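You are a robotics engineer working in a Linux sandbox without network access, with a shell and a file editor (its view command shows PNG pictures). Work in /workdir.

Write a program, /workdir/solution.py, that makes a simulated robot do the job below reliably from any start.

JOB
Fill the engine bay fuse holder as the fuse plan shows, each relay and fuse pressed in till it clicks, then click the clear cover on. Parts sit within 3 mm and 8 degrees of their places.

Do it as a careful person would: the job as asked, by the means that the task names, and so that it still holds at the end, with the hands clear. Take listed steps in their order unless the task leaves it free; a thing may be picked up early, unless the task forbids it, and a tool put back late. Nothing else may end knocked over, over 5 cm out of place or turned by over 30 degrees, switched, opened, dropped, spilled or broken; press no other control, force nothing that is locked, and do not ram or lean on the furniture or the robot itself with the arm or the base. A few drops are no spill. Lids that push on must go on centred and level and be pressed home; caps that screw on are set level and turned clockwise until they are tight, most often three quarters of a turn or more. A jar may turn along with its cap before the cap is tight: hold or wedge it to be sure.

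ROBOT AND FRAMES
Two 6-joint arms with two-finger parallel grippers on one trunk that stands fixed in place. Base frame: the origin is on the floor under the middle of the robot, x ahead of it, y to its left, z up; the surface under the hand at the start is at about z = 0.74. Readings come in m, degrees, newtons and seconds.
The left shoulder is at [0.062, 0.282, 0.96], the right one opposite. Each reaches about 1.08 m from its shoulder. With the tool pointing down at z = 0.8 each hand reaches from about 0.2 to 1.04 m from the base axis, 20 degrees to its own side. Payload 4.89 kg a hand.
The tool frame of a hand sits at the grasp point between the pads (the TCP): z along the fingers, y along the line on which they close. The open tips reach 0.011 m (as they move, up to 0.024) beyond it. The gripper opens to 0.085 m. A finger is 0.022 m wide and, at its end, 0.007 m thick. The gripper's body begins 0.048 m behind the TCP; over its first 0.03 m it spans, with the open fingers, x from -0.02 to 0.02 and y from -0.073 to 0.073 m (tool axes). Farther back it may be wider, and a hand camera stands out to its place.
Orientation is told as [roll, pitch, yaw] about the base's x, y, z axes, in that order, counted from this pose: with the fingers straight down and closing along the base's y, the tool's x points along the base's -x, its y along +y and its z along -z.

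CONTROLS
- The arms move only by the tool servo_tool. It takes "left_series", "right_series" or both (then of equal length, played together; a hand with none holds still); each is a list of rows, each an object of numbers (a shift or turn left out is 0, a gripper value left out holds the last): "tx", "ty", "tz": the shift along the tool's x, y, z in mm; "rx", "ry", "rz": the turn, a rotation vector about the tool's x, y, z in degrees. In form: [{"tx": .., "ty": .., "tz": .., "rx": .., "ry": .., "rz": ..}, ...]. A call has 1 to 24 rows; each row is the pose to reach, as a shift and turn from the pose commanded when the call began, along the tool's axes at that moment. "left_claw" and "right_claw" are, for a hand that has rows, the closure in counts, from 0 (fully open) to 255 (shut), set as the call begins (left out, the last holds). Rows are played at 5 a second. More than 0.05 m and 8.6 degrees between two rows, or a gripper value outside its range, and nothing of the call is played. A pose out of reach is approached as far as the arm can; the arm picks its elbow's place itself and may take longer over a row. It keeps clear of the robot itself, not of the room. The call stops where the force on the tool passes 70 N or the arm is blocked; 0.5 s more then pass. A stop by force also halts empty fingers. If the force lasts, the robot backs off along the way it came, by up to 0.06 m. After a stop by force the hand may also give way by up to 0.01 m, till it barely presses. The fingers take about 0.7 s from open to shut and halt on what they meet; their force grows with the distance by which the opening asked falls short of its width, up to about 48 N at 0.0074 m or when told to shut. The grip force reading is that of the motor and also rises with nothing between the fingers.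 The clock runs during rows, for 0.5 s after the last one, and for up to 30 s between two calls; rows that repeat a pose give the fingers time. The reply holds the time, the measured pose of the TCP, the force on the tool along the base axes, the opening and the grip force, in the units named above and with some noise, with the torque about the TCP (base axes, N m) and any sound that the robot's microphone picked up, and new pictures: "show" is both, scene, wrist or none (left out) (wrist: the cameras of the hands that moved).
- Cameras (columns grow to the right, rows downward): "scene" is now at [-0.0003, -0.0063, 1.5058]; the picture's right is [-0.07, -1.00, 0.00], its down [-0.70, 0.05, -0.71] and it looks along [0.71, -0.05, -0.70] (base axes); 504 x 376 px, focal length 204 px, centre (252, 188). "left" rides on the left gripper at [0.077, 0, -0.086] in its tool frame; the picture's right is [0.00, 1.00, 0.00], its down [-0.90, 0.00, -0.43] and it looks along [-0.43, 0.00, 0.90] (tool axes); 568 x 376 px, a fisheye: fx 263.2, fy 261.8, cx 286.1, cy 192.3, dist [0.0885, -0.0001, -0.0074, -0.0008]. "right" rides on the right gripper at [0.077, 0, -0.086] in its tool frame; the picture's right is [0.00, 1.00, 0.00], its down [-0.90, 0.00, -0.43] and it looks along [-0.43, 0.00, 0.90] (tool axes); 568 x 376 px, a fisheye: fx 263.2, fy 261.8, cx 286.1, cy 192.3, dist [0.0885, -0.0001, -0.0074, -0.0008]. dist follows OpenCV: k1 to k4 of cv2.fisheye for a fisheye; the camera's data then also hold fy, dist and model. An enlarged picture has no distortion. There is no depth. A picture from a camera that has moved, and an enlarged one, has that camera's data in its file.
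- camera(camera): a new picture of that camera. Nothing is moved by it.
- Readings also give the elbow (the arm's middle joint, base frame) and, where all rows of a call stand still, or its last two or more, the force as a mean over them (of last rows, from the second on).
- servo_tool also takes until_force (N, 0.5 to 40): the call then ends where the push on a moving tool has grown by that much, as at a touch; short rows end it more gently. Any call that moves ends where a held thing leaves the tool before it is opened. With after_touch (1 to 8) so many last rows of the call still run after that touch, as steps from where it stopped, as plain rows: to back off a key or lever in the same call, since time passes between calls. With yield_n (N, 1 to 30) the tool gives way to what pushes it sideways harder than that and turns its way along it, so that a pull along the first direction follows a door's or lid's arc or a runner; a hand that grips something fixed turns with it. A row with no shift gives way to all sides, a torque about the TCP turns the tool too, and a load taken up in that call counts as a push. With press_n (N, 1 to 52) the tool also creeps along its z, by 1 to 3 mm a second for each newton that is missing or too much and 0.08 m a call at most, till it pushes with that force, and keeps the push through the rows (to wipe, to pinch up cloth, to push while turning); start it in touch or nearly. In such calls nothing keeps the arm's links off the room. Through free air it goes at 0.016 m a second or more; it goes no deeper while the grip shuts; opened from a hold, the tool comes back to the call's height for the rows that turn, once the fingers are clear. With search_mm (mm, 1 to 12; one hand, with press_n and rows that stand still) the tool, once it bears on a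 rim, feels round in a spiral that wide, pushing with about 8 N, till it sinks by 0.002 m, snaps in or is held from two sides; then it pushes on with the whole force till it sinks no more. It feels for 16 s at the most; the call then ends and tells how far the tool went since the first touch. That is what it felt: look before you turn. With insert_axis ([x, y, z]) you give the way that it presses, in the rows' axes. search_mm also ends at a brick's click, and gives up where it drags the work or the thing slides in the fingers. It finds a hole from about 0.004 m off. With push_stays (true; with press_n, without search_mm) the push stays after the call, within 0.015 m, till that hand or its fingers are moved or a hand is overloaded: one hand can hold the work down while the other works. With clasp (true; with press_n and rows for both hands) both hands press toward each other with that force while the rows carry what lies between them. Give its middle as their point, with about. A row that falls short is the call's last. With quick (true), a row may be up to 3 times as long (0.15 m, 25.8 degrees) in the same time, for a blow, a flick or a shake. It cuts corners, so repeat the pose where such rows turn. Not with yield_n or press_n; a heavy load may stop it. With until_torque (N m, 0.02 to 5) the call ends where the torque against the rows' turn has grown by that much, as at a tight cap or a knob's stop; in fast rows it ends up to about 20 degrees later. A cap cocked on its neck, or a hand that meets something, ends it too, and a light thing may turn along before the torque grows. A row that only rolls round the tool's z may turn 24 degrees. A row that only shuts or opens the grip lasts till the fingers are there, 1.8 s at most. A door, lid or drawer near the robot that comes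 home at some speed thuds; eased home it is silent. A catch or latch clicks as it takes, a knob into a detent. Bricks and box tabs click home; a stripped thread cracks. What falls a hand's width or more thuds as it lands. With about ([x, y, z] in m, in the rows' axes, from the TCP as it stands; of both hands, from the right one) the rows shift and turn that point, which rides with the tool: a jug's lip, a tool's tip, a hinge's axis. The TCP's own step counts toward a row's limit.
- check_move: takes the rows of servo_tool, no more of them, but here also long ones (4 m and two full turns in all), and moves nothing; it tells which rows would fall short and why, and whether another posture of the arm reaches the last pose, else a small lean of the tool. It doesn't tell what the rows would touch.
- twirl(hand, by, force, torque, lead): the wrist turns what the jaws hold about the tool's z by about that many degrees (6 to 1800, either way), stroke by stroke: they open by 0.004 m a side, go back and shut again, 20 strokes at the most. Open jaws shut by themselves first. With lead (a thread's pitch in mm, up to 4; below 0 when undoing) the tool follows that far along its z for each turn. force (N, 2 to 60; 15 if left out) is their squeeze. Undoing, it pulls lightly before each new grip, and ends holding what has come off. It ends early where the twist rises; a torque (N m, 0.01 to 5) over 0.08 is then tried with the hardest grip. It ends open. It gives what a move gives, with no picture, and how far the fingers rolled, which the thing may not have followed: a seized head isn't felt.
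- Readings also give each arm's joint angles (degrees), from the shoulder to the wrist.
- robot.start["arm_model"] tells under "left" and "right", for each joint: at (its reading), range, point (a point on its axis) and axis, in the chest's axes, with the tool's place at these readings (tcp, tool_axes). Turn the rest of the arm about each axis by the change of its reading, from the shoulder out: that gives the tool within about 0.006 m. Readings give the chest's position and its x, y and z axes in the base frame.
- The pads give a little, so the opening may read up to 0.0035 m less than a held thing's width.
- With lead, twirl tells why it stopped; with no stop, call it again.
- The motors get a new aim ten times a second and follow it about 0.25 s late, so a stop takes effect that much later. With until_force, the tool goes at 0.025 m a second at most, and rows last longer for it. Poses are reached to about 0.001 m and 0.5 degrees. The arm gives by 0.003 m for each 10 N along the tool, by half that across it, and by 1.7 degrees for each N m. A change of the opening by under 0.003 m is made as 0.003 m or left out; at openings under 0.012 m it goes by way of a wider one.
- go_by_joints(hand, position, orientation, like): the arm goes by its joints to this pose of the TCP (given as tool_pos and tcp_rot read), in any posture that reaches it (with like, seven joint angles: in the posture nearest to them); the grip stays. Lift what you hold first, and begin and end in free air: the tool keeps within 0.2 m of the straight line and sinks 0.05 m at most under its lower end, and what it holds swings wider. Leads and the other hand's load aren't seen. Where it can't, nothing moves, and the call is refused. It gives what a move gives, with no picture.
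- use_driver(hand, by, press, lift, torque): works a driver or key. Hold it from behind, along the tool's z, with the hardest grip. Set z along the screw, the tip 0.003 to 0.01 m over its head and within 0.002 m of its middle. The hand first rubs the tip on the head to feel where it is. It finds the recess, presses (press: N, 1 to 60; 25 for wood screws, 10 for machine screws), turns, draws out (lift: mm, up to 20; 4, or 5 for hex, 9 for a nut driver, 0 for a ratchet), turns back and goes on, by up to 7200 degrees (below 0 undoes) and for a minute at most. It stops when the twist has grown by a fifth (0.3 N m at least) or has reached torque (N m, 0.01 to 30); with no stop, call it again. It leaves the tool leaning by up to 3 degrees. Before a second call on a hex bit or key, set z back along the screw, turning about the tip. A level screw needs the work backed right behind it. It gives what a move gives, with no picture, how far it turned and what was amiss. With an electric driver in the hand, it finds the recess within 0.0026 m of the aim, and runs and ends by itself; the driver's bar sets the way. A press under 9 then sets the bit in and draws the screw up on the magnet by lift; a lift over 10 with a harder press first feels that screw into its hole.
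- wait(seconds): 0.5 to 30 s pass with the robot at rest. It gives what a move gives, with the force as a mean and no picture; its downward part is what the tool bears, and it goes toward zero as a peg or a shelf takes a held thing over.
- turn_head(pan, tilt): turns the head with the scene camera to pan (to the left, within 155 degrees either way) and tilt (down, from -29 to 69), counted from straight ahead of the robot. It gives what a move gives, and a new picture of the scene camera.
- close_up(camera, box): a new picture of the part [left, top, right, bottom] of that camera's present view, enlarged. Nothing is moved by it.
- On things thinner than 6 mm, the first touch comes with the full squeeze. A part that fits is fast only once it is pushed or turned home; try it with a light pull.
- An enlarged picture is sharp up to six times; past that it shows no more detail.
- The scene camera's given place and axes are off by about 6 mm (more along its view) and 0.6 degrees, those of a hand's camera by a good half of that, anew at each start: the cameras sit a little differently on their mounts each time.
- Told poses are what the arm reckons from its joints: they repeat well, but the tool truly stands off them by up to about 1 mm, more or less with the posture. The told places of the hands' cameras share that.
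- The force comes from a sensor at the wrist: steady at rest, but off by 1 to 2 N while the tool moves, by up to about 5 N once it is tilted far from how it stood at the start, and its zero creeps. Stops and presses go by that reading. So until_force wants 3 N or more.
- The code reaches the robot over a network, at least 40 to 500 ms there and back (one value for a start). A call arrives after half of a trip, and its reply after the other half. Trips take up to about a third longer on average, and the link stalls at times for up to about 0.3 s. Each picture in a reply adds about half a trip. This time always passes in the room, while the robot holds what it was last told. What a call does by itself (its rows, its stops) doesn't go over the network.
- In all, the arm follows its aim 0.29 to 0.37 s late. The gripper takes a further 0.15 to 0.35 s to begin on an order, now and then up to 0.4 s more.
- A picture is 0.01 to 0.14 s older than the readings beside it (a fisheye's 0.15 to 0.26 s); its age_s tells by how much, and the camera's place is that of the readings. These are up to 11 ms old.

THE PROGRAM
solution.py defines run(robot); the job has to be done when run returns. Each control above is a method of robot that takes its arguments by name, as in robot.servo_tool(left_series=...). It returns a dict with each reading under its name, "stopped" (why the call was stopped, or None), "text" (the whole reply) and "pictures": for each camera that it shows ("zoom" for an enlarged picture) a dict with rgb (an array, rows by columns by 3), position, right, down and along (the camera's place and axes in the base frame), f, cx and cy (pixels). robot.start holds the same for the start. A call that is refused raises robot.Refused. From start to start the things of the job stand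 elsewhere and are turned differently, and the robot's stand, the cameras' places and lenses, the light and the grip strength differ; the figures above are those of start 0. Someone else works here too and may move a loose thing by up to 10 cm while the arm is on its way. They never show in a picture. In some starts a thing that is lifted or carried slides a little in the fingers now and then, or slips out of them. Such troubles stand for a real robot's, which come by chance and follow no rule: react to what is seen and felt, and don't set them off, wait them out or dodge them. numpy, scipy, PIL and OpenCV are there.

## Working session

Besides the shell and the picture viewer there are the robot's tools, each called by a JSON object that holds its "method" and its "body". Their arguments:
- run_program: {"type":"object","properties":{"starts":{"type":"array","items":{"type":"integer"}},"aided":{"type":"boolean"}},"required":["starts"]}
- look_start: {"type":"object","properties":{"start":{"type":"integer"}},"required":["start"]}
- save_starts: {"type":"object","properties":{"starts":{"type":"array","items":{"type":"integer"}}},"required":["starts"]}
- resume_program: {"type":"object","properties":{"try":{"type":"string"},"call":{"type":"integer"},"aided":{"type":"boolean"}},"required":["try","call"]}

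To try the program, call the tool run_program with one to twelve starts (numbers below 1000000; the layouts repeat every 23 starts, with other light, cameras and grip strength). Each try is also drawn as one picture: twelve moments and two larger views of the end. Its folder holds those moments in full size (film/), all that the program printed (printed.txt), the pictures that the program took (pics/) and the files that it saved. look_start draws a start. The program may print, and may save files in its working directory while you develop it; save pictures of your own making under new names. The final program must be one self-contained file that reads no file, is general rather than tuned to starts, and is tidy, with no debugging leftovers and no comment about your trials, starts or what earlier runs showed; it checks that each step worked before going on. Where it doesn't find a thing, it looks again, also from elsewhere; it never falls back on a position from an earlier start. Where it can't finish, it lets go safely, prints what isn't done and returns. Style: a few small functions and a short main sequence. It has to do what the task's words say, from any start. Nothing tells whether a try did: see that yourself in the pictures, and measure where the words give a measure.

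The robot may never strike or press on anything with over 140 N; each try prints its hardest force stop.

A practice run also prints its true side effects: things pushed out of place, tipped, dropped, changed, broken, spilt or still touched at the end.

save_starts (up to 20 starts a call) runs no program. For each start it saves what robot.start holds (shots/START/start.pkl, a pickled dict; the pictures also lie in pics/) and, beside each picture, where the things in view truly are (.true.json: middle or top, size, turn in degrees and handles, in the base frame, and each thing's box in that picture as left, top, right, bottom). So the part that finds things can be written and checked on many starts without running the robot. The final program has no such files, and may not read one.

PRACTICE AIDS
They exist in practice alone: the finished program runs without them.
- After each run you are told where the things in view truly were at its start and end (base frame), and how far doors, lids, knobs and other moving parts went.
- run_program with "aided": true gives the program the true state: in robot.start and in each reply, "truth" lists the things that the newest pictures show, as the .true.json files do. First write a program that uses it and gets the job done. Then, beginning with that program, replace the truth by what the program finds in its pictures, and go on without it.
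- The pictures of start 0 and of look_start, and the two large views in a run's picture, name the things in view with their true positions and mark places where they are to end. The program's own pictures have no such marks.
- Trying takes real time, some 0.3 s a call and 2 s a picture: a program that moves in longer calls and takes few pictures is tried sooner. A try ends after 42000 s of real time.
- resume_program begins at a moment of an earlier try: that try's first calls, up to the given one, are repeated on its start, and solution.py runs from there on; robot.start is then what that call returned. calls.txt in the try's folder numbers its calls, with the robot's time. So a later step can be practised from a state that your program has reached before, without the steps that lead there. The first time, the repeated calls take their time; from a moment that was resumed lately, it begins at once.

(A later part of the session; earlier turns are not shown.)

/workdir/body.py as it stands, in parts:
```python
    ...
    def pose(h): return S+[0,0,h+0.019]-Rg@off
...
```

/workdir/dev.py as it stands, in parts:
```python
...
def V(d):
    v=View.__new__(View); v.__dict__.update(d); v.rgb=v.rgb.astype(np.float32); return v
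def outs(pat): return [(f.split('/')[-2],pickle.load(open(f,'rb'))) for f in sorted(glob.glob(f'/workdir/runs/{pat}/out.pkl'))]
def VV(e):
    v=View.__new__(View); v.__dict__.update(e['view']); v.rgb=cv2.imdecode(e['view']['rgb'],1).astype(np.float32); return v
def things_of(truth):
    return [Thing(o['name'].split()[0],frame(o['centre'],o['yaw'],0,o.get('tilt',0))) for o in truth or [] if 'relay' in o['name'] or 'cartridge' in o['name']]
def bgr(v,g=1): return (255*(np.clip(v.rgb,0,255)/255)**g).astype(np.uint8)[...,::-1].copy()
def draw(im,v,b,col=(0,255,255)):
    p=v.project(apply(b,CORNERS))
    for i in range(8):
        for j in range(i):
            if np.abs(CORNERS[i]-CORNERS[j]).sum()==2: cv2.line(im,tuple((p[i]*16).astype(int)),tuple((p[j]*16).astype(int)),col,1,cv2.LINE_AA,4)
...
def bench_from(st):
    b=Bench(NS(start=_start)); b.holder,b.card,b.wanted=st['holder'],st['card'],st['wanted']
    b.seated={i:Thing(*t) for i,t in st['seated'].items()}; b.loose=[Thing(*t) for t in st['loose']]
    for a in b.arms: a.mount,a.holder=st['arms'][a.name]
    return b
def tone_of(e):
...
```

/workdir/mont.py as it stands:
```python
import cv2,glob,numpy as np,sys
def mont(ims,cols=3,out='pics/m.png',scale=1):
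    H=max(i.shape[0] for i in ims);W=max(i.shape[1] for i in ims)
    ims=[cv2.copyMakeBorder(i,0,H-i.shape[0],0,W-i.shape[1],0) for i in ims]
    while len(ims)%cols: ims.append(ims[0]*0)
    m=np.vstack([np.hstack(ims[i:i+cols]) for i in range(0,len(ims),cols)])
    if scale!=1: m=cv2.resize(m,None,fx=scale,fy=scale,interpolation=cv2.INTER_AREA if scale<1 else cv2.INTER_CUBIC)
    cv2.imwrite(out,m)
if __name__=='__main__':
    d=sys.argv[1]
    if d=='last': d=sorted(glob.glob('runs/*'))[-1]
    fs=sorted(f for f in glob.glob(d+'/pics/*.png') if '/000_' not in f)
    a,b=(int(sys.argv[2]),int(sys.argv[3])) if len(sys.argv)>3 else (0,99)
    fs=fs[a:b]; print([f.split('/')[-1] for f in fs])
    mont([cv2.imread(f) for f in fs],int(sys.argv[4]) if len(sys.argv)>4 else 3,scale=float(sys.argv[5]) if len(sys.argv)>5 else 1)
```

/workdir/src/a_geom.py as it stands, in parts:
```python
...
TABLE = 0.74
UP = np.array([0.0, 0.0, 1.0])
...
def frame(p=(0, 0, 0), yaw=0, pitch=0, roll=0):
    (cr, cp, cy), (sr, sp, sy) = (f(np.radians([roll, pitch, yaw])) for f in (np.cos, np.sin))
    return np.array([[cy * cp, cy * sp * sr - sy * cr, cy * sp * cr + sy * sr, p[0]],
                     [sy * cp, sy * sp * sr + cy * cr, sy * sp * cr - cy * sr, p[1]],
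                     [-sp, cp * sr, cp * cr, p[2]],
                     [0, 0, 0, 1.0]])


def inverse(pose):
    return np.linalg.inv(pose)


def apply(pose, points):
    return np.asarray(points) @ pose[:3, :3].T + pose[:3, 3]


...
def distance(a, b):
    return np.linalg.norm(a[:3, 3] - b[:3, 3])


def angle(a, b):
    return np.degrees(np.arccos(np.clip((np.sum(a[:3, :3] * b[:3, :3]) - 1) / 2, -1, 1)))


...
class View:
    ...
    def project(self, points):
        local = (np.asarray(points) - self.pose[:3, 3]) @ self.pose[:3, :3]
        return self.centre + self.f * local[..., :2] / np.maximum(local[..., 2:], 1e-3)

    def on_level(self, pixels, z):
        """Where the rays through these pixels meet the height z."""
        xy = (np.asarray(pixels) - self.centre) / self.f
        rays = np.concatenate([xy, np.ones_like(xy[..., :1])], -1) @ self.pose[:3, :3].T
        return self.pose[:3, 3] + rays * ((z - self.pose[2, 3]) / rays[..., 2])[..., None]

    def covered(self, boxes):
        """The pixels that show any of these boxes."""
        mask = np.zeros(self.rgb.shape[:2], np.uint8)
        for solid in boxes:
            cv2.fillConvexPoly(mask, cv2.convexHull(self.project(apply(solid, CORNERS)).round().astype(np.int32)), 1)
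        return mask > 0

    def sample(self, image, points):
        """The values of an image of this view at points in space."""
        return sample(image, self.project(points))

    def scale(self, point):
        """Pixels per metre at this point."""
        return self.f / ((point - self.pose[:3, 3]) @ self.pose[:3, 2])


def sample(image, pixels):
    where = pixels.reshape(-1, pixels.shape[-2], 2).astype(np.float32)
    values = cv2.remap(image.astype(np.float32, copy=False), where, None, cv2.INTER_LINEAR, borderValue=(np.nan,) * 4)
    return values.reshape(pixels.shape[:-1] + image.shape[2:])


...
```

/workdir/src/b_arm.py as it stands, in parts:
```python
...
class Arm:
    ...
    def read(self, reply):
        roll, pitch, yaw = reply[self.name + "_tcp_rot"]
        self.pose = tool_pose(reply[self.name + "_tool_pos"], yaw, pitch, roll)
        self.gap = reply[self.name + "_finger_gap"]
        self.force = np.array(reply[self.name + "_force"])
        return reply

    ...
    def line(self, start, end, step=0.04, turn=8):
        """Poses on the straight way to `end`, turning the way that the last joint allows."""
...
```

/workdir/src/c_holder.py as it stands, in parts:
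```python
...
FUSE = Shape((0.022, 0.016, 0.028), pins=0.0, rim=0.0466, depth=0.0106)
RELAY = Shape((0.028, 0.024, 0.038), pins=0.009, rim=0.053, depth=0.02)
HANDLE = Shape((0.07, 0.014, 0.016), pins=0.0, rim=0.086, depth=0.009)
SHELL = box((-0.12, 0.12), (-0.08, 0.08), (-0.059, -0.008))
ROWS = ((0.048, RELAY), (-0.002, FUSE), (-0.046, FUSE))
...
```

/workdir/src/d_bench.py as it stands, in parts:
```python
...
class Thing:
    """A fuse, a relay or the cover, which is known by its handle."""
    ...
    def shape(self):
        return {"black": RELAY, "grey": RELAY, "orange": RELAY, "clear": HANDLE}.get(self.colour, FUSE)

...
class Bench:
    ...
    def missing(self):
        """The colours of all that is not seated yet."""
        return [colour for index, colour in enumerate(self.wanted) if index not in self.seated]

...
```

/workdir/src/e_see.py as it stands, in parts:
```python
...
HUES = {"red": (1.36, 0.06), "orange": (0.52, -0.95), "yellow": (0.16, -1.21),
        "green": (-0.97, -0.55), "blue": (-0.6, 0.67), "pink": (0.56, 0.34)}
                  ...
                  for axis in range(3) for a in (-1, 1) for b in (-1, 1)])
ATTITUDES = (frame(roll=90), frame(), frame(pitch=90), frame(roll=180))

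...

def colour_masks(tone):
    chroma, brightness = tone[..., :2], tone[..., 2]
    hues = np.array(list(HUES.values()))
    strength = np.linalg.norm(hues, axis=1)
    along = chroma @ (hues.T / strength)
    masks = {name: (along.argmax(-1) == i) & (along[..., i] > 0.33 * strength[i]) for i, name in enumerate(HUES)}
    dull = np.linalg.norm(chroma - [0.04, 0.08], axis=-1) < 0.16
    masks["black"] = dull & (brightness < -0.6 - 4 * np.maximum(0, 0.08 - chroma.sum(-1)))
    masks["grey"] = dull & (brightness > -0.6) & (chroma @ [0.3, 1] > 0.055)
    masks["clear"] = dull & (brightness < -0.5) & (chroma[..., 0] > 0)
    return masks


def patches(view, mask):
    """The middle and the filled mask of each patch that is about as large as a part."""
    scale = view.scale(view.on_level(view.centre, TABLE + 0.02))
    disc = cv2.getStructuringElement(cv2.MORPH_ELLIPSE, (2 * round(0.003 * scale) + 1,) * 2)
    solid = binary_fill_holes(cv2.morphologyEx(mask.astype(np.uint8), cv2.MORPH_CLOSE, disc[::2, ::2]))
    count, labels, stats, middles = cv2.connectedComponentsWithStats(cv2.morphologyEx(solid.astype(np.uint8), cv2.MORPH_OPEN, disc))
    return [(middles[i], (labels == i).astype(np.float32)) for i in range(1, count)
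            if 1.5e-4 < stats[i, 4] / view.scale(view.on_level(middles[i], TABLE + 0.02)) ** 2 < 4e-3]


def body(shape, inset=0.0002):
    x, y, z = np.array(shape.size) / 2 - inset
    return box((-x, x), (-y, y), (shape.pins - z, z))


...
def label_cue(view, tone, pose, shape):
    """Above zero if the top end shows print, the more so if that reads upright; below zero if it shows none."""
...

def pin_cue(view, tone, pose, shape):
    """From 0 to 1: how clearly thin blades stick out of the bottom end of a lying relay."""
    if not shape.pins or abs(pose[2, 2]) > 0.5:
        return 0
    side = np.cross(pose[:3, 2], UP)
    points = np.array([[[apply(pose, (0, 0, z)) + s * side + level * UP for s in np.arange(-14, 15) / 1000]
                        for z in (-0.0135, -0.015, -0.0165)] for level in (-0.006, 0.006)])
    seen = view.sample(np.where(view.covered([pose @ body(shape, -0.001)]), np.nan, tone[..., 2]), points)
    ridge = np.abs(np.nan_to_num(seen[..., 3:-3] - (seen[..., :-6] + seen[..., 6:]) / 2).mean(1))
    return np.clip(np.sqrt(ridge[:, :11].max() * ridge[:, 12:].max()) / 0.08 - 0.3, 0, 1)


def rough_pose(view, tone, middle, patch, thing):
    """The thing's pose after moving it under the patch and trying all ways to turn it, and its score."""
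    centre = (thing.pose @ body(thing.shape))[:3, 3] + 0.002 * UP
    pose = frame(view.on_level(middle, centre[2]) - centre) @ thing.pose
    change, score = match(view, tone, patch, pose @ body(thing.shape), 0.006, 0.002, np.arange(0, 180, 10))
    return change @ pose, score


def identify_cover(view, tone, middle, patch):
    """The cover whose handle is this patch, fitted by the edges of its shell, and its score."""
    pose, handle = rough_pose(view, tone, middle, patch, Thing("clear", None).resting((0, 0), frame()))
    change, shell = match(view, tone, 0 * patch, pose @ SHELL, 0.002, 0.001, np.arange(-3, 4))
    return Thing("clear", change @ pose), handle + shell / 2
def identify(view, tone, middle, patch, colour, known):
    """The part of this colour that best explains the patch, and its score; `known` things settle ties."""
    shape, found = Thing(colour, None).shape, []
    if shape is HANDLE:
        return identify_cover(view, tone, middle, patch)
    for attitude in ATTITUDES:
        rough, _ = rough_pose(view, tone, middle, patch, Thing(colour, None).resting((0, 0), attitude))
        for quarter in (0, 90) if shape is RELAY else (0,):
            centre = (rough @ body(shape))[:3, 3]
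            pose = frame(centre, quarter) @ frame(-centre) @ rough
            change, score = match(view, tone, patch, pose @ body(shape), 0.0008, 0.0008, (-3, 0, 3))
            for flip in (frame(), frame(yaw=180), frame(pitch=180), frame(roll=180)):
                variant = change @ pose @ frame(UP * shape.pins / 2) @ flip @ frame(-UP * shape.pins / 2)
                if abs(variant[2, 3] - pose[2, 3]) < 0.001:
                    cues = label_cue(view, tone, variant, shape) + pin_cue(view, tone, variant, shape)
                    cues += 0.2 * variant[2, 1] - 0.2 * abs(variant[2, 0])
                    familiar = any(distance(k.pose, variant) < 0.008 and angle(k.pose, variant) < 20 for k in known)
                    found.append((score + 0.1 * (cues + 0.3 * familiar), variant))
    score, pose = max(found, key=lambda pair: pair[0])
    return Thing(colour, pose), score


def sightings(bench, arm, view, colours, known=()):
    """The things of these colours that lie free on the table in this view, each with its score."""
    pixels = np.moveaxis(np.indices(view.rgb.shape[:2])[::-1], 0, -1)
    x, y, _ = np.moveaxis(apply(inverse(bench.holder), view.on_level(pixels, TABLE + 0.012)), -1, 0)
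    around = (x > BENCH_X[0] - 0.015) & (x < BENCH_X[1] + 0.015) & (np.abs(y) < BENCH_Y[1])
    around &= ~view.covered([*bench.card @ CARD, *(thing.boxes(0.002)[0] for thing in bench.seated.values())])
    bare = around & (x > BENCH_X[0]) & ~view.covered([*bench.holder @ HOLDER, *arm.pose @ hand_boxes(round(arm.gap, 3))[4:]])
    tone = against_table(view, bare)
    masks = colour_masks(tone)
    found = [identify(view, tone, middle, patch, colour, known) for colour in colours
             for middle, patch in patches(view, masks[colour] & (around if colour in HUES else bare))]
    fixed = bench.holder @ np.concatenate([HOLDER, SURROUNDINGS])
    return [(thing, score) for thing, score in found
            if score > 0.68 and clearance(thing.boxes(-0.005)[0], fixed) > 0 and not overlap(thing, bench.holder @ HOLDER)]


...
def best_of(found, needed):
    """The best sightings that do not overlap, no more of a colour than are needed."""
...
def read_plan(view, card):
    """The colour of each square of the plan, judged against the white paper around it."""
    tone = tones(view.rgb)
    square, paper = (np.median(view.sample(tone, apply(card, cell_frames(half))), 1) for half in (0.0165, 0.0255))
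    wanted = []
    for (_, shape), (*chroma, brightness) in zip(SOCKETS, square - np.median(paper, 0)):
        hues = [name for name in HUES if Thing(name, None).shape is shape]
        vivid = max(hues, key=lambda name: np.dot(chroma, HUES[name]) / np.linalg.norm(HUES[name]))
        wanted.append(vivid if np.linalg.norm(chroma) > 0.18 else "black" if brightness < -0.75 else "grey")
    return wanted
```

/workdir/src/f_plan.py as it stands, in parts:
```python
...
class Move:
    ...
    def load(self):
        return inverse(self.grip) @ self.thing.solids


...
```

```bash
cd /workdir; cat > t_cues2.py <<'EOF'
from dev import *
import collections
np.set_printoptions(precision=2,suppress=True,linewidth=200)
D=[]
for n,L in outs('016*'):
    for e in L:
        if e['tag']!='inspect' or e['colours']==['clear'] or not e['found']: continue
        c,p,s=min(e['found'],key=lambda f:distance(f[1],e['known'][0][1]))
        T=[t for t in things_of(e['truth']) if t.colour==c and distance(t.pose,p)<0.012]
        if not T: continue
        t=T[0]; sh=t.shape
        V_=[p@frame(UP*sh.pins/2)@f@frame(-UP*sh.pins/2) for f in (frame(),frame(yaw=180),frame(pitch=180),frame(roll=180))]
        if angle(p,t.pose)>100 and abs(p[2,0])>0.5 or n[-1]=='0' and e['n']>470:
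            good=V_[0] if n[-1]=='1' else V_[2]
        else: good=min(V_,key=lambda q:angle(q,t.pose))
        v,tone=tone_of(e); D.append((n[-1],e['n'],c,good,v,tone.astype(np.float16)))
        v.rgb=v.rgb.astype(np.uint8)
pickle.dump([(a,b,c,g,vars(v),t) for a,b,c,g,v,t in D],open('/tmp/cues.pkl','wb')); print(len(D))
EOF
python t_cues2.py
cat > t_cues3.py <<'EOF'
from dev import *
import collections
np.set_printoptions(precision=2,suppress=True,linewidth=200)
R=collections.defaultdict(list)
for n,k,c,g,vd,tone in pickle.load(open('/tmp/cues.pkl','rb')):
    v=V(vd); tone=tone.astype(np.float32); sh=Thing(c,None).shape
    f=lambda q:g@frame(UP*sh.pins/2)@q@frame(-UP*sh.pins/2)
    bad=f(frame(pitch=180)); bad2=f(frame(roll=180)); turned=f(frame(yaw=180))
    kind=('relay' if sh.pins else 'fuse','up' if g[2,2]>.5 else 'down' if g[2,2]<-.5 else 'lie')
    lab=lambda q:label_cue(v,tone,q,sh)
    R[kind+('label margin',)].append((lab(g)-max(lab(bad),lab(bad2)),n,k,c))
    if kind[1]=='up': R[kind+('turn margin',)].append((lab(g)-lab(turned),n,k,c))
    if kind==('relay','lie'):
        R[kind+('pin true',)].append((pin_cue(v,tone,g,sh),n,k,c)); R[kind+('-pin false',)].append((-pin_cue(v,tone,bad,sh),n,k,c))
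for k,a in sorted(R.items()): a.sort(); print(k,len(a),np.percentile([x[0] for x in a],[10,25,50]),[(round(float(x[0]),2),*x[1:]) for x in a[:5]])
EOF
python t_cues3.py
```

```text
227
('fuse', 'lie', 'label margin') 101 [0.48 0.92 1.  ] [(-1.0, '0', 296, 'red'), (0.0, '1', 349, 'red'), (0.0, '1', 371, 'red'), (0.0, '1', 458, 'green'), (0.0, '1', 549, 'pink')]
('fuse', 'up', 'label margin') 54 [1.3 1.3 1.3] [(1.3, '0', 76, 'blue'), (1.3, '0', 123, 'pink'), (1.3, '0', 169, 'pink'), (1.3, '0', 215, 'green'), (1.3, '0', 240, 'yellow')]
('fuse', 'up', 'turn margin') 54 [0.6 0.6 0.6] [(0.6, '0', 76, 'blue'), (0.6, '0', 123, 'pink'), (0.6, '0', 169, 'pink'), (0.6, '0', 215, 'green'), (0.6, '0', 240, 'yellow')]
('relay', 'lie', '-pin false') 40 [-1.   -0.76 -0.24] [(-1.0, '0', 47, 'orange'), (-1.0, '0', 480, 'grey'), (-1.0, '2', 98, 'black'), (-1.0, '2', 244, 'orange'), (-1.0, '5', 314, 'black')]
('relay', 'lie', 'label margin') 40 [0.   0.05 0.96] [(-1.0, '0', 484, 'grey'), (-0.1, '0', 480, 'grey'), (0.0, '0', 323, 'black'), (0.0, '1', 285, 'orange'), (0.0, '1', 288, 'orange')]
('relay', 'lie', 'pin true') 40 [0.12 0.59 1.  ] [(0.0, '1', 101, 'black'), (0.0, '1', 193, 'black'), (0.0, '2', 98, 'black'), (0.07, '2', 216, 'black'), (0.12, '0', 47, 'orange')]
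('relay', 'up', 'label margin') 32 [1.3 1.3 1.3] [(1.3, '0', 56, 'orange'), (1.3, '0', 96, 'grey'), (1.3, '0', 142, 'orange'), (1.3, '0', 188, 'black'), (1.3, '0', 342, 'black')]
('relay', 'up', 'turn margin') 32 [0.6 0.6 0.6] [(0.6, '0', 56, 'orange'), (0.6, '0', 96, 'grey'), (0.6, '0', 142, 'orange'), (0.6, '0', 188, 'black'), (0.6, '0', 342, 'black')]
```

```bash
cd /workdir; cat > t_cues4.py <<'EOF'
from dev import *
want=[tuple(a.split(':')) for a in sys.argv[1:]]; ims=[]
for n,k,c,g,vd,tone in pickle.load(open('/tmp/cues.pkl','rb')):
    if (n,str(k)) not in want: continue
    v=V(vd); sh=Thing(c,None).shape; im=bgr(v,0.8)
    if sh.pins:
      for q in (g,g@frame(UP*sh.pins/2)@frame(pitch=180)@frame(-UP*sh.pins/2)):
        side=np.cross(q[:3,2],UP)
        for level in (-0.006,0.006):
            a,b=v.project([apply(q,(0,0,-0.015))+s*side+level*UP for s in(-.014,.014)]).astype(int); cv2.line(im,tuple(a),tuple(b),(0,255,0) if q is g else (0,0,255))
    draw(im,v,g@body(sh))
    im=cv2.getRectSubPix(im,(340,340),tuple(v.project(g[:3,3]))); cv2.putText(im,f'{n}:{k}',(2,14),0,0.5,(255,255,255)); ims.append(im)
mont(ims,5)
EOF
python t_cues4.py 0:47 0:480 0:484 2:98 2:244 5:314 1:101 1:193 2:216 0:296
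```

```text
(no output)
```

View /workdir/pics/m.png

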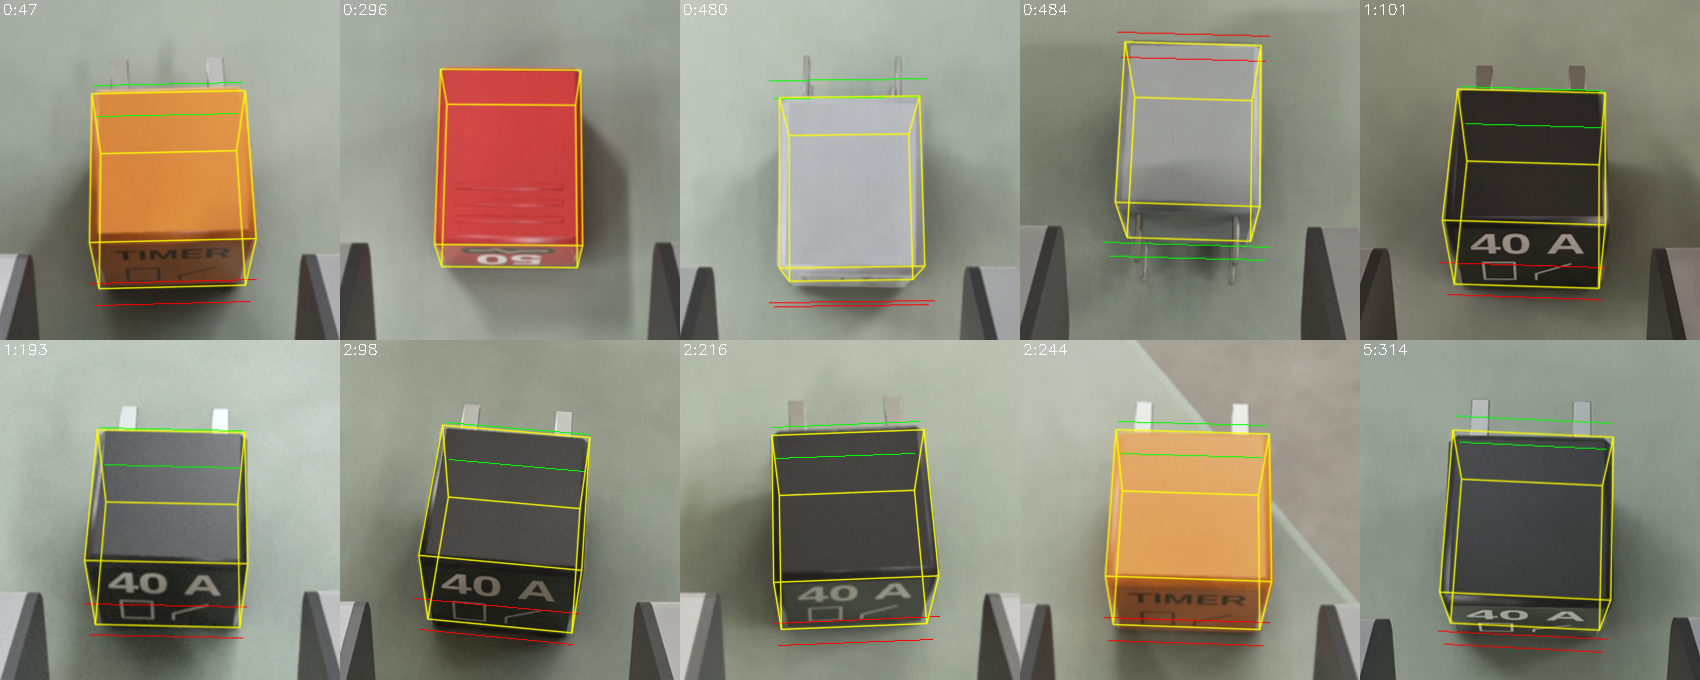

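```bash
cd /workdir; cat > ed.py <<'EOF'
def sub(p,a,b):
    p='/workdir/src/'+p; s=open(p).read(); assert s.count(a)==1,(p,s.count(a),a); open(p,'w').write(s.replace(a,b))
def between(p,a,b,new):
    p='/workdir/src/'+p; s=open(p).read(); i=s.index(a); j=s.index(b,i+1) if b else len(s); open(p,'w').write(s[:i]+new+s[j:])
EOF
python - <<'EOF'
from ed import *
between('e_see.py','def pin_cue','def rough_pose','''def pin_cue(view, tone, pose, shape):
    """From 0 to 1: how clearly two thin blades stick out of the bottom end of a lying relay."""
    if not shape.pins or abs(pose[2, 2]) > 0.5:
        return 0
    side = np.cross(pose[:3, 2], UP)
    points = np.array([[[apply(pose, (0, 0, z)) + s * side + level * UP for s in np.arange(-28, 29) / 2000]
                        for z in (-0.016, -0.017, -0.018)] for level in (-0.0085, 0.0085)])
    seen = view.sample(np.where(view.covered([pose @ body(shape, -0.0018)]), np.nan, tone[..., 2]), points)
    ridge = np.abs(np.nan_to_num(seen[..., 5:-5] - (seen[..., :-10] + seen[..., 10:]) / 2).mean(1))
    return np.clip(min(ridge[:, :13].max(), ridge[:, -13:].max()) / 0.05 - 0.5, 0, 1)


def shade(view, tone, thing):
    """Black or grey, by a relay's top face, which may glare, and the darkest face that is in view."""
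    solid = thing.pose @ body(thing.shape)
    eye, sight = apply(inverse(solid), view.pose[:3, 3]), view.pose[:3, 3] - solid[:3, 3]
    facing = np.abs(sight @ thing.pose[:3, :3]) / np.linalg.norm(sight)
    grid = list(itertools.product(np.linspace(-0.6, 0.6, 5), repeat=2))
    faces = np.array([np.median(view.sample(tone[..., 2], apply(solid, [np.roll((np.sign(eye[axis]), *p), axis) for p in grid])))
                      for axis in range(3)])
    return "black" if 2 * faces[np.abs(thing.pose[2, :3]).argmax()] + faces[facing > 0.3].min() < -1.3 else "grey"


''')
sub('e_see.py','''    masks["black"] = dull & (brightness < -0.6 - 4 * np.maximum(0, 0.08 - chroma.sum(-1)))
    masks["grey"] = dull & (brightness > -0.6) & (chroma @ [0.3, 1] > 0.055)
''','''    dark, bluish = brightness < -0.6 - 4 * np.maximum(0, 0.08 - chroma.sum(-1)), chroma @ [0.3, 1] > 0.055
    masks["black"] = masks["grey"] = dull & (dark | bluish)
''')
sub('e_see.py','''    return Thing(colour, pose), score


def sightings''','''    return Thing(colour if colour in HUES else shade(view, tone, Thing(colour, pose)), pose), score


def sightings''')
sub('e_see.py','''            if score > 0.68 and clearance''','''            if thing.colour in colours and score > 0.68 and clearance''')
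EOF
python t_cues3.py | grep pin
cat > t_re.py <<'EOF'
from dev import *
import collections
# replays all logged looks through the present code
R=collections.defaultdict(list); bad=[]
for n,L in outs(sys.argv[2]):
    F=[]
    for e in L:
        if e['tag']==sys.argv[1]=='inspect':
            b=bench_from(e['state']); v=VV(e); k=Thing(*e['known'][0])
            f=[p for p in sightings(b,NS(pose=e['tool'],gap=e['gap']),v,e['colours'],[k]) if distance(p[0].pose,k.pose)<0.02]
            old=[x for x in e['found'] if distance(x[1],k.pose)<0.02]
            if not f: print(n,e['n'],k.colour,'none','was',len(old)); continue
            t,s=max(f,key=lambda p:p[1]); R[k.colour].append(s)
            T=[u for u in things_of(e['truth']) if u.colour==t.colour and distance(t.pose,u.pose)<0.012]
            if T and angle(T[0].pose,t.pose)<10: R['err',k.colour].append(1000*distance(T[0].pose,t.pose))
            if not old or distance(old[0][1],t.pose)>0.002 or angle(old[0][1],t.pose)>5:
                print(n,e['n'],k.colour,round(s,2),'change',old and (round(1000*distance(old[0][1],t.pose),1),round(angle(old[0][1],t.pose))),'truth',T and (round(1000*distance(T[0].pose,t.pose),1),round(angle(T[0].pose,t.pose))))
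        if e['tag']==sys.argv[1]=='survey':
            if n=='016_start4' and e['n']>230: continue
            b=bench_from(e['state']); F+=sightings(b,NS(pose=e['tool'],gap=e['gap']),VV(e),e['colours'],b.loose)
        if e['tag']=='bench' and F:
            b=bench_from(e); T=best_of(F,b.missing())
            d=[min([(round(1000*distance(t.pose,u.pose)),round(angle(t.pose,u.pose))) for u in b.loose if u.colour==t.colour] or [(999,0)]) for t in T]
            for t in T: R[t.colour].append(max(s for u,s in F if u is t))
            extra=[(u.colour,round(float(s),2)) for u,s in F if all(distance(u.pose,t.pose)>0.02 or u.colour!=t.colour for t in T)]
            print(n,e['n'],len(T),len(b.missing()),[(t.colour,*x) for t,x in zip(T,d) if x[0]>3 or x[1]>10],'extra',extra); F=[]
for k,a in R.items(): print(k,len(a),np.percentile(a,[0,10,50,90,100]).round(2))
EOF
python t_re.py inspect '016*' & python t_re.py survey '016*' > /tmp/sv.txt; wait; cat /tmp/sv.txt
```

```text
('fuse', 'lie', 'label margin') 101 [0.48 0.92 1.  ] [(-1.0, '0', 296, 'red'), (0.0, '1', 349, 'red'), (0.0, '1', 371, 'red'), (0.0, '1', 458, 'green'), (0.0, '1', 549, 'pink')]
('fuse', 'up', 'label margin') 54 [1.3 1.3 1.3] [(1.3, '0', 76, 'blue'), (1.3, '0', 123, 'pink'), (1.3, '0', 169, 'pink'), (1.3, '0', 215, 'green'), (1.3, '0', 240, 'yellow')]
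('fuse', 'up', 'turn margin') 54 [0.6 0.6 0.6] [(0.6, '0', 76, 'blue'), (0.6, '0', 123, 'pink'), (0.6, '0', 169, 'pink'), (0.6, '0', 215, 'green'), (0.6, '0', 240, 'yellow')]
('relay', 'lie', '-pin false') 40 [-0.62 -0.2  -0.01] [(-1.0, '0', 47, 'orange'), (-0.94, '4', 115, 'grey'), (-0.75, '3', 321, 'orange'), (-0.65, '2', 98, 'black'), (-0.61, '1', 288, 'orange')]
('relay', 'lie', 'pin true') 40 [1. 1. 1.] [(0.15, '1', 248, 'orange'), (0.78, '5', 341, 'grey'), (0.92, '2', 216, 'black'), (1.0, '0', 47, 'orange'), (1.0, '0', 87, 'grey')]
016_start0 480 grey 0.91 change (np.float64(9.0), 180) truth (np.float64(2.0), 120)
016_start3 99 grey none was 0
016_start3 348 grey none was 1
016_start4 181 black 1.18 change [] truth (np.float64(1.2), 1)
016_start4 206 black 1.19 change [] truth (np.float64(1.3), 1)
016_start4 230 black 1.19 change [] truth (np.float64(1.2), 0)
016_start4 256 black 1.18 change [] truth (np.float64(1.5), 1)
016_start4 278 black 1.18 change [] truth (np.float64(1.4), 1)
016_start4 302 black 1.18 change [] truth (np.float64(1.4), 1)
016_start4 328 black 1.18 change [] truth (np.float64(1.5), 0)
016_start4 353 black 1.18 change [] truth (np.float64(1.3), 1)
016_start4 382 black 1.19 change [] truth (np.float64(1.3), 1)
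016_start4 408 black 1.19 change [] truth (np.float64(1.2), 1)
016_start4 431 black 1.18 change [] truth (np.float64(1.1), 1)
016_start4 453 black 1.18 change [] truth (np.float64(1.3), 0)
orange 24 [1.21 1.24 1.29 1.34 1.37]
('err', 'orange') 22 [0.14 0.35 0.9  1.52 2.85]
blue 34 [1.1  1.12 1.24 1.25 1.27]
('err', 'blue') 34 [0.11 0.25 0.81 1.29 1.84]
grey 26 [0.89 0.91 1.01 1.07 1.11]
('err', 'grey') 24 [0.24 0.43 1.26 1.77 3.27]
pink 43 [1.07 1.1  1.2  1.22 1.23]
('err', 'pink') 30 [0.24 0.33 0.66 1.46 1.78]
black 33 [0.97 1.11 1.18 1.19 1.21]
('err', 'black') 33 [0.24 0.28 1.1  1.58 2.53]
green 43 [1.13 1.14 1.26 1.28 1.3 ]
('err', 'green') 32 [0.29 0.32 0.67 1.02 1.48]
yellow 28 [1.12 1.15 1.25 1.29 1.3 ]
('err', 'yellow') 28 [0.07 0.32 0.78 1.27 1.79]
red 32 [1.13 1.16 1.28 1.3  1.31]
('err', 'red') 28 [0.11 0.19 0.61 1.2  1.39]
clear 4 [1.24 1.25 1.29 1.3  1.31]
016_start0 45 19 19 [] extra [('grey', 0.82), ('grey', 0.82), ('grey', 0.82), ('grey', 0.82), ('black', 0.96), ('black', 0.96), ('black', 0.92), ('grey', 0.86), ('grey', 0.77), ('black', 0.92), ('grey', 0.86), ('grey', 0.77), ('grey', 0.89), ('grey', 0.89)]
016_start0 450 4 5 [] extra [('grey', 0.85)]
016_start0 478 5 5 [] extra [('grey', 0.77)]
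016_start1 45 19 19 [] extra [('grey', 0.82), ('grey', 0.82), ('grey', 0.96), ('grey', 0.96), ('grey', 0.96), ('grey', 0.96)]
016_start1 283 11 11 [] extra []
016_start2 45 19 19 [] extra [('black', 0.83), ('black', 0.83), ('grey', 0.86), ('grey', 0.86)]
016_start3 50 19 19 [] extra [('grey', 0.82), ('grey', 0.82), ('grey', 0.88), ('grey', 0.88), ('grey', 0.89), ('grey', 0.86), ('grey', 0.86), ('grey', 0.89), ('grey', 0.86), ('grey', 0.86), ('black', 0.87), ('black', 0.87)]
016_start3 125 15 17 [] extra [('grey', 0.83), ('grey', 0.83), ('grey', 0.88), ('grey', 0.88), ('grey', 0.86), ('grey', 0.87), ('grey', 0.86), ('grey', 0.87), ('black', 0.92), ('black', 0.92)]
016_start3 544 4 4 [] extra []
016_start4 45 19 19 [] extra [('grey', 0.94), ('grey', 0.94)]
016_start4 204 13 13 [] extra []
016_start4 228 13 13 [] extra []
016_start5 47 19 19 [] extra [('grey', 0.91), ('grey', 0.91), ('grey', 0.96), ('grey', 0.96)]
red 20 [1.02 1.05 1.08 1.12 1.14]
orange 19 [1.04 1.07 1.11 1.21 1.25]
yellow 19 [1.02 1.03 1.06 1.1  1.11]
clear 13 [1.01 1.01 1.08 1.22 1.22]
blue 18 [0.97 0.99 1.05 1.1  1.12]
green 30 [0.99 1.02 1.06 1.1  1.16]
pink 30 [0.88 0.91 0.98 1.01 1.05]
black 16 [0.82 0.84 0.92 1.07 1.08]
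grey 14 [0.74 0.78 0.83 0.9  0.92]
```

```bash
cd /workdir; cat > t_ng.py <<'EOF'
from dev import *
ims=[]
for n,L in outs(sys.argv[1]):
    for e in L:
        if e['tag']=='survey' and not(n[-1]=='4' and e['n']>230) or e['tag']=='inspect' and e['n']==348:
            b=bench_from(e['state']); v,tone=tone_of(e); T=things_of(e['truth'])
            for t,s in sightings(b,NS(pose=e['tool'],gap=e['gap']),v,['black','grey'],b.loose)[::1]:
                if any(u.colour==t.colour and distance(u.pose,t.pose)<0.012 for u in T) and e['tag']=='survey': continue
                im=bgr(v); draw(im,v,t.pose@body(t.shape)); k=v.project(t.pose[:3,3]); r=60 if e['tag']=='survey' else 200
                im=cv2.resize(cv2.getRectSubPix(im,(2*r,2*r),tuple(np.clip(k,0,567))),(200,200))
                cv2.putText(im,f'{n[-1]}:{e["n"]} {t.colour} {s:.2f}',(2,14),0,0.45,(255,255,255))
                if not ims or not np.array_equal(im,ims[-1]) and not (len(ims)>1 and np.array_equal(im,ims[-2])): ims.append(im)
mont(ims[:32],8)
EOF
python t_ng.py '016_start[0-3]'
```

```text
(no output)
```

View /workdir/pics/m.png

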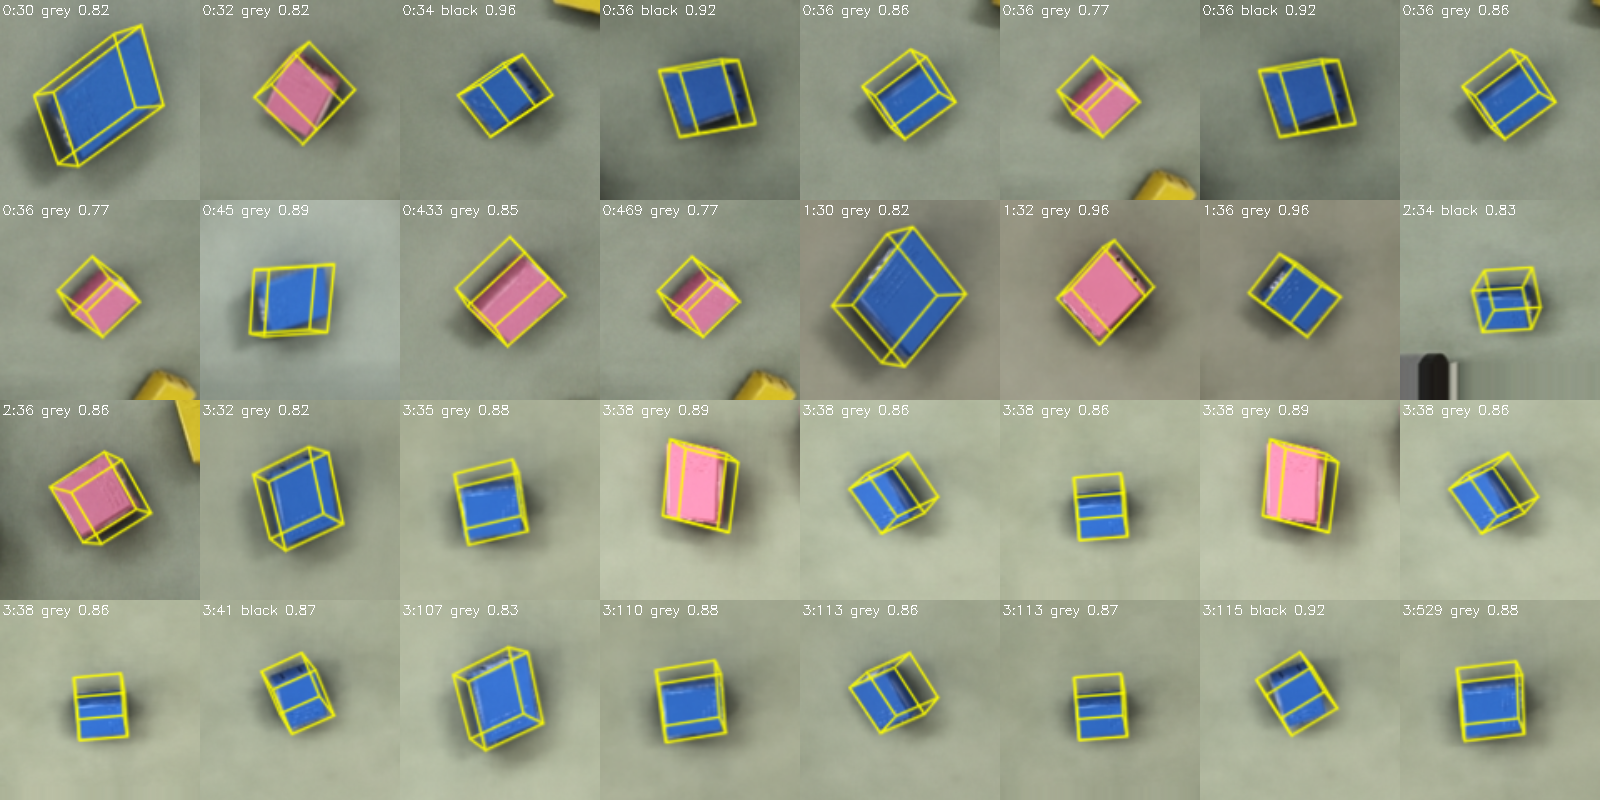

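```bash
cd /workdir; python - <<'EOF'
from ed import *
sub('e_see.py','''    return [(middles[i], (labels == i).astype(np.float32)) for i in range(1, count)
            if 1.5e-4 < stats[i, 4] / view.scale(view.on_level(middles[i], TABLE + 0.02)) ** 2 < 4e-3]
''','''    areas = [stats[i, 4] / view.scale(view.on_level(middles[i], TABLE + 0.02)) ** 2 for i in range(count)]
    return [(middles[i], (labels == i).astype(np.float32)) for i in range(1, count)
            if 1.5e-4 < areas[i] < 4e-3 and mask[labels == i].mean() > 0.55]
''')
EOF
cat > t_ng2.py <<'EOF'
from dev import *
ims=[]
for n,k0,k1 in (('016_start0',430,450),('016_start3',100,125),('016_start3',348,348)):
    for e in outs(n)[0][1]:
        if e['tag'] in('survey','inspect') and k0<=e['n']<=k1:
            b=bench_from(e['state']); v,tone=tone_of(e); M=colour_masks(tone)['grey']
            for t in things_of(e['truth']):
                k=v.project(t.pose[:3,3])
                if t.colour in('grey','black') and t.pose[2,3]<0.77 and k.min()>10 and k.max()<560:
                    f=[(u,s) for u,s in sightings(b,NS(pose=e['tool'],gap=e['gap']),v,['black','grey'],b.loose) if distance(u.pose,t.pose)<0.02]
                    im=bgr(v); cv2.drawContours(im,cv2.findContours(M.astype(np.uint8),1,1)[0],-1,(255,0,255),1)
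                    if f: draw(im,v,f[0][0].pose@body(t.shape))
                    r=60 if e['tag']=='survey' else 250
                    im=cv2.resize(cv2.getRectSubPix(im,(2*r,2*r),tuple(k)),(200,200))
                    cv2.putText(im,f'{n[-1]}:{e["n"]} {t.colour} '+(f'{f[0][0].colour} {f[0][1]:.2f}' if f else '-'),(2,14),0,0.45,(255,255,255)); ims.append(im)
mont(ims[:24],8)
EOF
python t_ng2.py
```

```text
(no output)
```

View /workdir/pics/m.png

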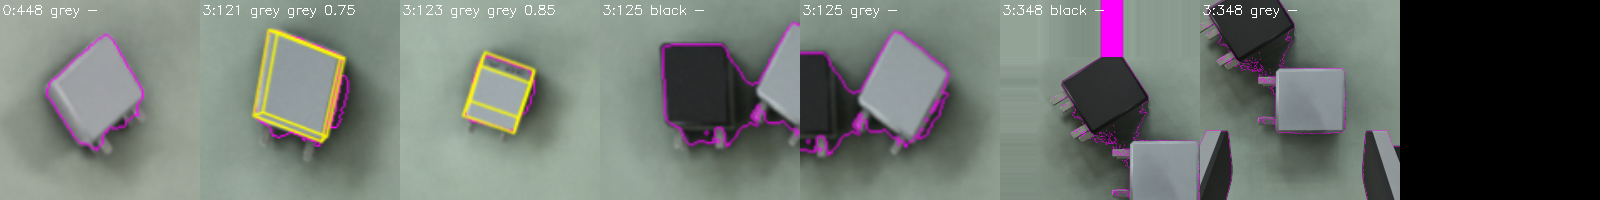

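```bash
cd /workdir; python - <<'EOF'
from ed import *
between('e_see.py','def patches','def body','''def patches(view, mask, width):
    """The middle and the filled mask of each patch that could be a part this wide."""
    scale = view.scale(view.on_level(view.centre, TABLE + 0.02))
    small, large = (cv2.getStructuringElement(cv2.MORPH_ELLIPSE, (2 * round(r * scale) + 1,) * 2) for r in (0.0015, 0.28 * width))
    solid = binary_fill_holes(cv2.morphologyEx(mask.astype(np.uint8), cv2.MORPH_CLOSE, small)).astype(np.uint8)
    count, labels, stats, middles = cv2.connectedComponentsWithStats(cv2.morphologyEx(solid, cv2.MORPH_OPEN, large))
    areas = [stats[i, 4] / view.scale(view.on_level(middles[i], TABLE + 0.02)) ** 2 for i in range(count)]
    return [(middles[i], (labels == i).astype(np.float32)) for i in range(1, count)
            if 1.5e-4 < areas[i] < 4e-3 and mask[labels == i].mean() > 0.55]


''')
sub('e_see.py','''patches(view, masks[colour] & (around if colour in HUES else bare))]''','''patches(view, masks[colour] & (around if colour in HUES else bare), SHAPES[colour].size[1])]''')
sub('e_see.py','score > 0.68','score > 0.5')
sub('e_see.py','shape, found = Thing(colour, None).shape, []','shape, found = SHAPES[colour], []')
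sub('e_see.py','if Thing(name, None).shape is shape]','if SHAPES[name] is shape]')
sub('d_bench.py','''{"black": RELAY, "grey": RELAY, "orange": RELAY, "clear": HANDLE}.get(self.colour, FUSE)''','SHAPES[self.colour]')
sub('c_holder.py','''SHELL = box''','''SHAPES = dict(black=RELAY, grey=RELAY, orange=RELAY, red=FUSE, yellow=FUSE, green=FUSE, blue=FUSE, pink=FUSE, clear=HANDLE)
SHELL = box''')
EOF
python t_re.py inspect '016*' | grep -v start4 & python t_re.py survey '016*' > /tmp/sv.txt; wait; cat /tmp/sv.txt
```

```text
016_start0 283 red 1.13 change (np.float64(0.0), 180) truth []
016_start0 480 grey 0.91 change (np.float64(9.0), 180) truth (np.float64(2.0), 120)
016_start3 99 grey none was 0
016_start3 348 grey none was 1
orange 24 [1.21 1.24 1.29 1.34 1.37]
('err', 'orange') 22 [0.16 0.32 0.89 1.53 2.83]
blue 34 [1.1  1.12 1.24 1.26 1.27]
('err', 'blue') 34 [0.1  0.26 0.8  1.3  1.84]
grey 26 [0.89 0.9  1.01 1.07 1.11]
('err', 'grey') 24 [0.25 0.43 1.23 1.75 3.25]
pink 43 [1.07 1.1  1.21 1.22 1.23]
('err', 'pink') 30 [0.16 0.3  0.59 1.47 1.81]
black 33 [1.02 1.11 1.18 1.19 1.21]
('err', 'black') 33 [0.25 0.29 1.12 1.59 2.56]
green 43 [1.13 1.14 1.26 1.28 1.3 ]
('err', 'green') 32 [0.29 0.31 0.67 1.   1.49]
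yellow 28 [1.12 1.15 1.25 1.29 1.3 ]
('err', 'yellow') 28 [0.09 0.33 0.8  1.29 1.81]
red 32 [1.13 1.16 1.28 1.3  1.31]
('err', 'red') 28 [0.12 0.19 0.62 1.18 1.38]
clear 4 [1.24 1.25 1.29 1.3  1.3 ]
016_start0 45 19 19 [('pink', 1, 175)] extra [('black', 0.6), ('black', 0.6)]
016_start0 450 5 5 [] extra []
016_start0 478 5 5 [] extra []
016_start1 45 19 19 [] extra [('green', 0.73), ('black', 0.54), ('black', 0.54)]
016_start1 283 11 11 [] extra [('clear', 0.5)]
016_start2 45 19 19 [('pink', 1, 177)] extra [('clear', 0.53), ('grey', 0.57), ('grey', 0.57)]
016_start3 50 19 19 [] extra [('clear', 0.63)]
016_start3 125 15 17 [] extra [('clear', 0.64), ('clear', 0.5)]
016_start3 544 4 4 [] extra []
016_start4 45 19 19 [] extra [('black', 0.5), ('black', 0.5), ('black', 0.52), ('black', 0.55), ('black', 0.52), ('black', 0.55), ('red', 0.55), ('clear', 0.52), ('clear', 0.56)]
016_start4 204 13 13 [] extra [('black', 0.55), ('black', 0.54), ('red', 0.55)]
016_start4 228 13 13 [] extra [('black', 0.55), ('black', 0.56), ('red', 0.56), ('clear', 0.51), ('clear', 0.55)]
016_start5 47 19 19 [('green', 1, 176)] extra [('black', 0.63), ('black', 0.63)]
red 20 [1.02 1.05 1.08 1.12 1.14]
orange 19 [1.06 1.08 1.11 1.21 1.25]
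clear 13 [1.01 1.01 1.09 1.22 1.22]
yellow 19 [1.   1.03 1.06 1.1  1.11]
blue 18 [0.96 0.99 1.05 1.11 1.12]
green 30 [0.99 1.02 1.06 1.1  1.16]
pink 30 [0.88 0.91 0.99 1.02 1.05]
black 16 [0.83 0.85 0.94 1.08 1.1 ]
grey 15 [0.71 0.76 0.83 0.9  0.94]
```

```bash
cd /workdir; python - <<'EOF'
from ed import *
between('e_see.py','def colour_masks','def patches','''def colour_masks(tone):
    """For each colour, the masks in which a thing of it may show; a black relay that glares is partly grey."""
    chroma, brightness = tone[..., :2], tone[..., 2]
    hues = np.array(list(HUES.values()))
    strength = np.linalg.norm(hues, axis=1)
    along = chroma @ (hues.T / strength)
    masks = {name: [(along.argmax(-1) == i) & (along[..., i] > 0.33 * strength[i])] for i, name in enumerate(HUES)}
    dull = np.linalg.norm(chroma - [0.04, 0.08], axis=-1) < 0.16
    black = dull & (brightness < -0.6 - 4 * np.maximum(0, 0.08 - chroma.sum(-1)))
    grey = dull & (brightness > -0.6) & (chroma @ [0.3, 1] > 0.055)
    handle = dull & (brightness < -0.5) & (chroma[..., 0] > 0)
    return dict(masks, black=[black, black | grey], grey=[grey, black | grey], clear=[handle])


''')
sub('e_see.py','''for colour in colours
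             for middle, patch in patches(view, masks[colour] & (''','''for colour in colours for mask in masks[colour]
             for middle, patch in patches(view, mask & (''')
sub('e_see.py','score > 0.5','score > 0.78')
sub('e_see.py','''    return Thing(colour if colour in HUES else shade(view, tone, Thing(colour, pose)), pose), score
''','''    if colour in HUES:
        return Thing(colour, pose), score
    return Thing(shade(view, tone, Thing(colour, pose)), pose), score + FAINT_EDGE_BONUS
''')
sub('e_see.py','''ATTITUDES = ''','''FAINT_EDGE_BONUS, LEAST_SCORE = 0.12, 0.78
ATTITUDES = ''')
sub('e_see.py','score > 0.78','score > LEAST_SCORE')
EOF
python t_re.py inspect '016*' | grep -E "016_start[0-35]|grey|black " & python t_re.py survey '016*' > /tmp/sv.txt; wait; cat /tmp/sv.txt
```

```text
016_start0 283 red 1.13 change (np.float64(0.0), 180) truth []
016_start0 480 grey 1.03 change (np.float64(9.0), 180) truth (np.float64(2.0), 120)
016_start3 99 grey none was 0
016_start4 181 black 1.3 change [] truth (np.float64(1.2), 1)
016_start4 206 black 1.31 change [] truth (np.float64(1.3), 1)
016_start4 230 black 1.31 change [] truth (np.float64(1.3), 0)
016_start4 256 black 1.3 change [] truth (np.float64(1.5), 1)
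016_start4 278 black 1.3 change [] truth (np.float64(1.3), 1)
016_start4 302 black 1.31 change [] truth (np.float64(1.4), 1)
016_start4 328 black 1.3 change [] truth (np.float64(1.5), 0)
016_start4 353 black 1.3 change [] truth (np.float64(1.4), 1)
016_start4 382 black 1.31 change [] truth (np.float64(1.3), 1)
016_start4 408 black 1.31 change [] truth (np.float64(1.2), 1)
016_start4 431 black 1.3 change [] truth (np.float64(1.1), 1)
016_start4 453 black 1.3 change [] truth (np.float64(1.2), 0)
grey 27 [1.01 1.02 1.13 1.19 1.24]
('err', 'grey') 25 [0.25 0.36 1.19 1.75 3.28]
black 33 [1.18 1.23 1.3  1.31 1.33]
016_start0 45 19 19 [('pink', 1, 175)] extra []
016_start0 450 5 5 [] extra []
016_start0 478 5 5 [] extra []
016_start1 45 19 19 [] extra []
016_start1 283 11 11 [] extra []
016_start2 45 19 19 [('pink', 1, 177)] extra []
016_start3 50 19 19 [] extra []
016_start3 125 17 17 [] extra []
016_start3 544 4 4 [] extra []
016_start4 45 19 19 [] extra []
016_start4 204 13 13 [] extra []
016_start4 228 13 13 [] extra []
016_start5 47 19 19 [('green', 1, 176)] extra []
red 20 [1.02 1.05 1.08 1.12 1.14]
orange 19 [1.06 1.08 1.11 1.21 1.25]
clear 13 [1.01 1.01 1.09 1.22 1.22]
yellow 19 [1.   1.03 1.06 1.1  1.11]
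blue 18 [0.96 0.99 1.05 1.11 1.12]
green 30 [0.99 1.02 1.06 1.1  1.16]
pink 30 [0.88 0.91 0.99 1.02 1.05]
black 17 [0.94 0.96 1.06 1.2  1.22]
grey 16 [0.85 0.9  0.99 1.05 1.09]
```

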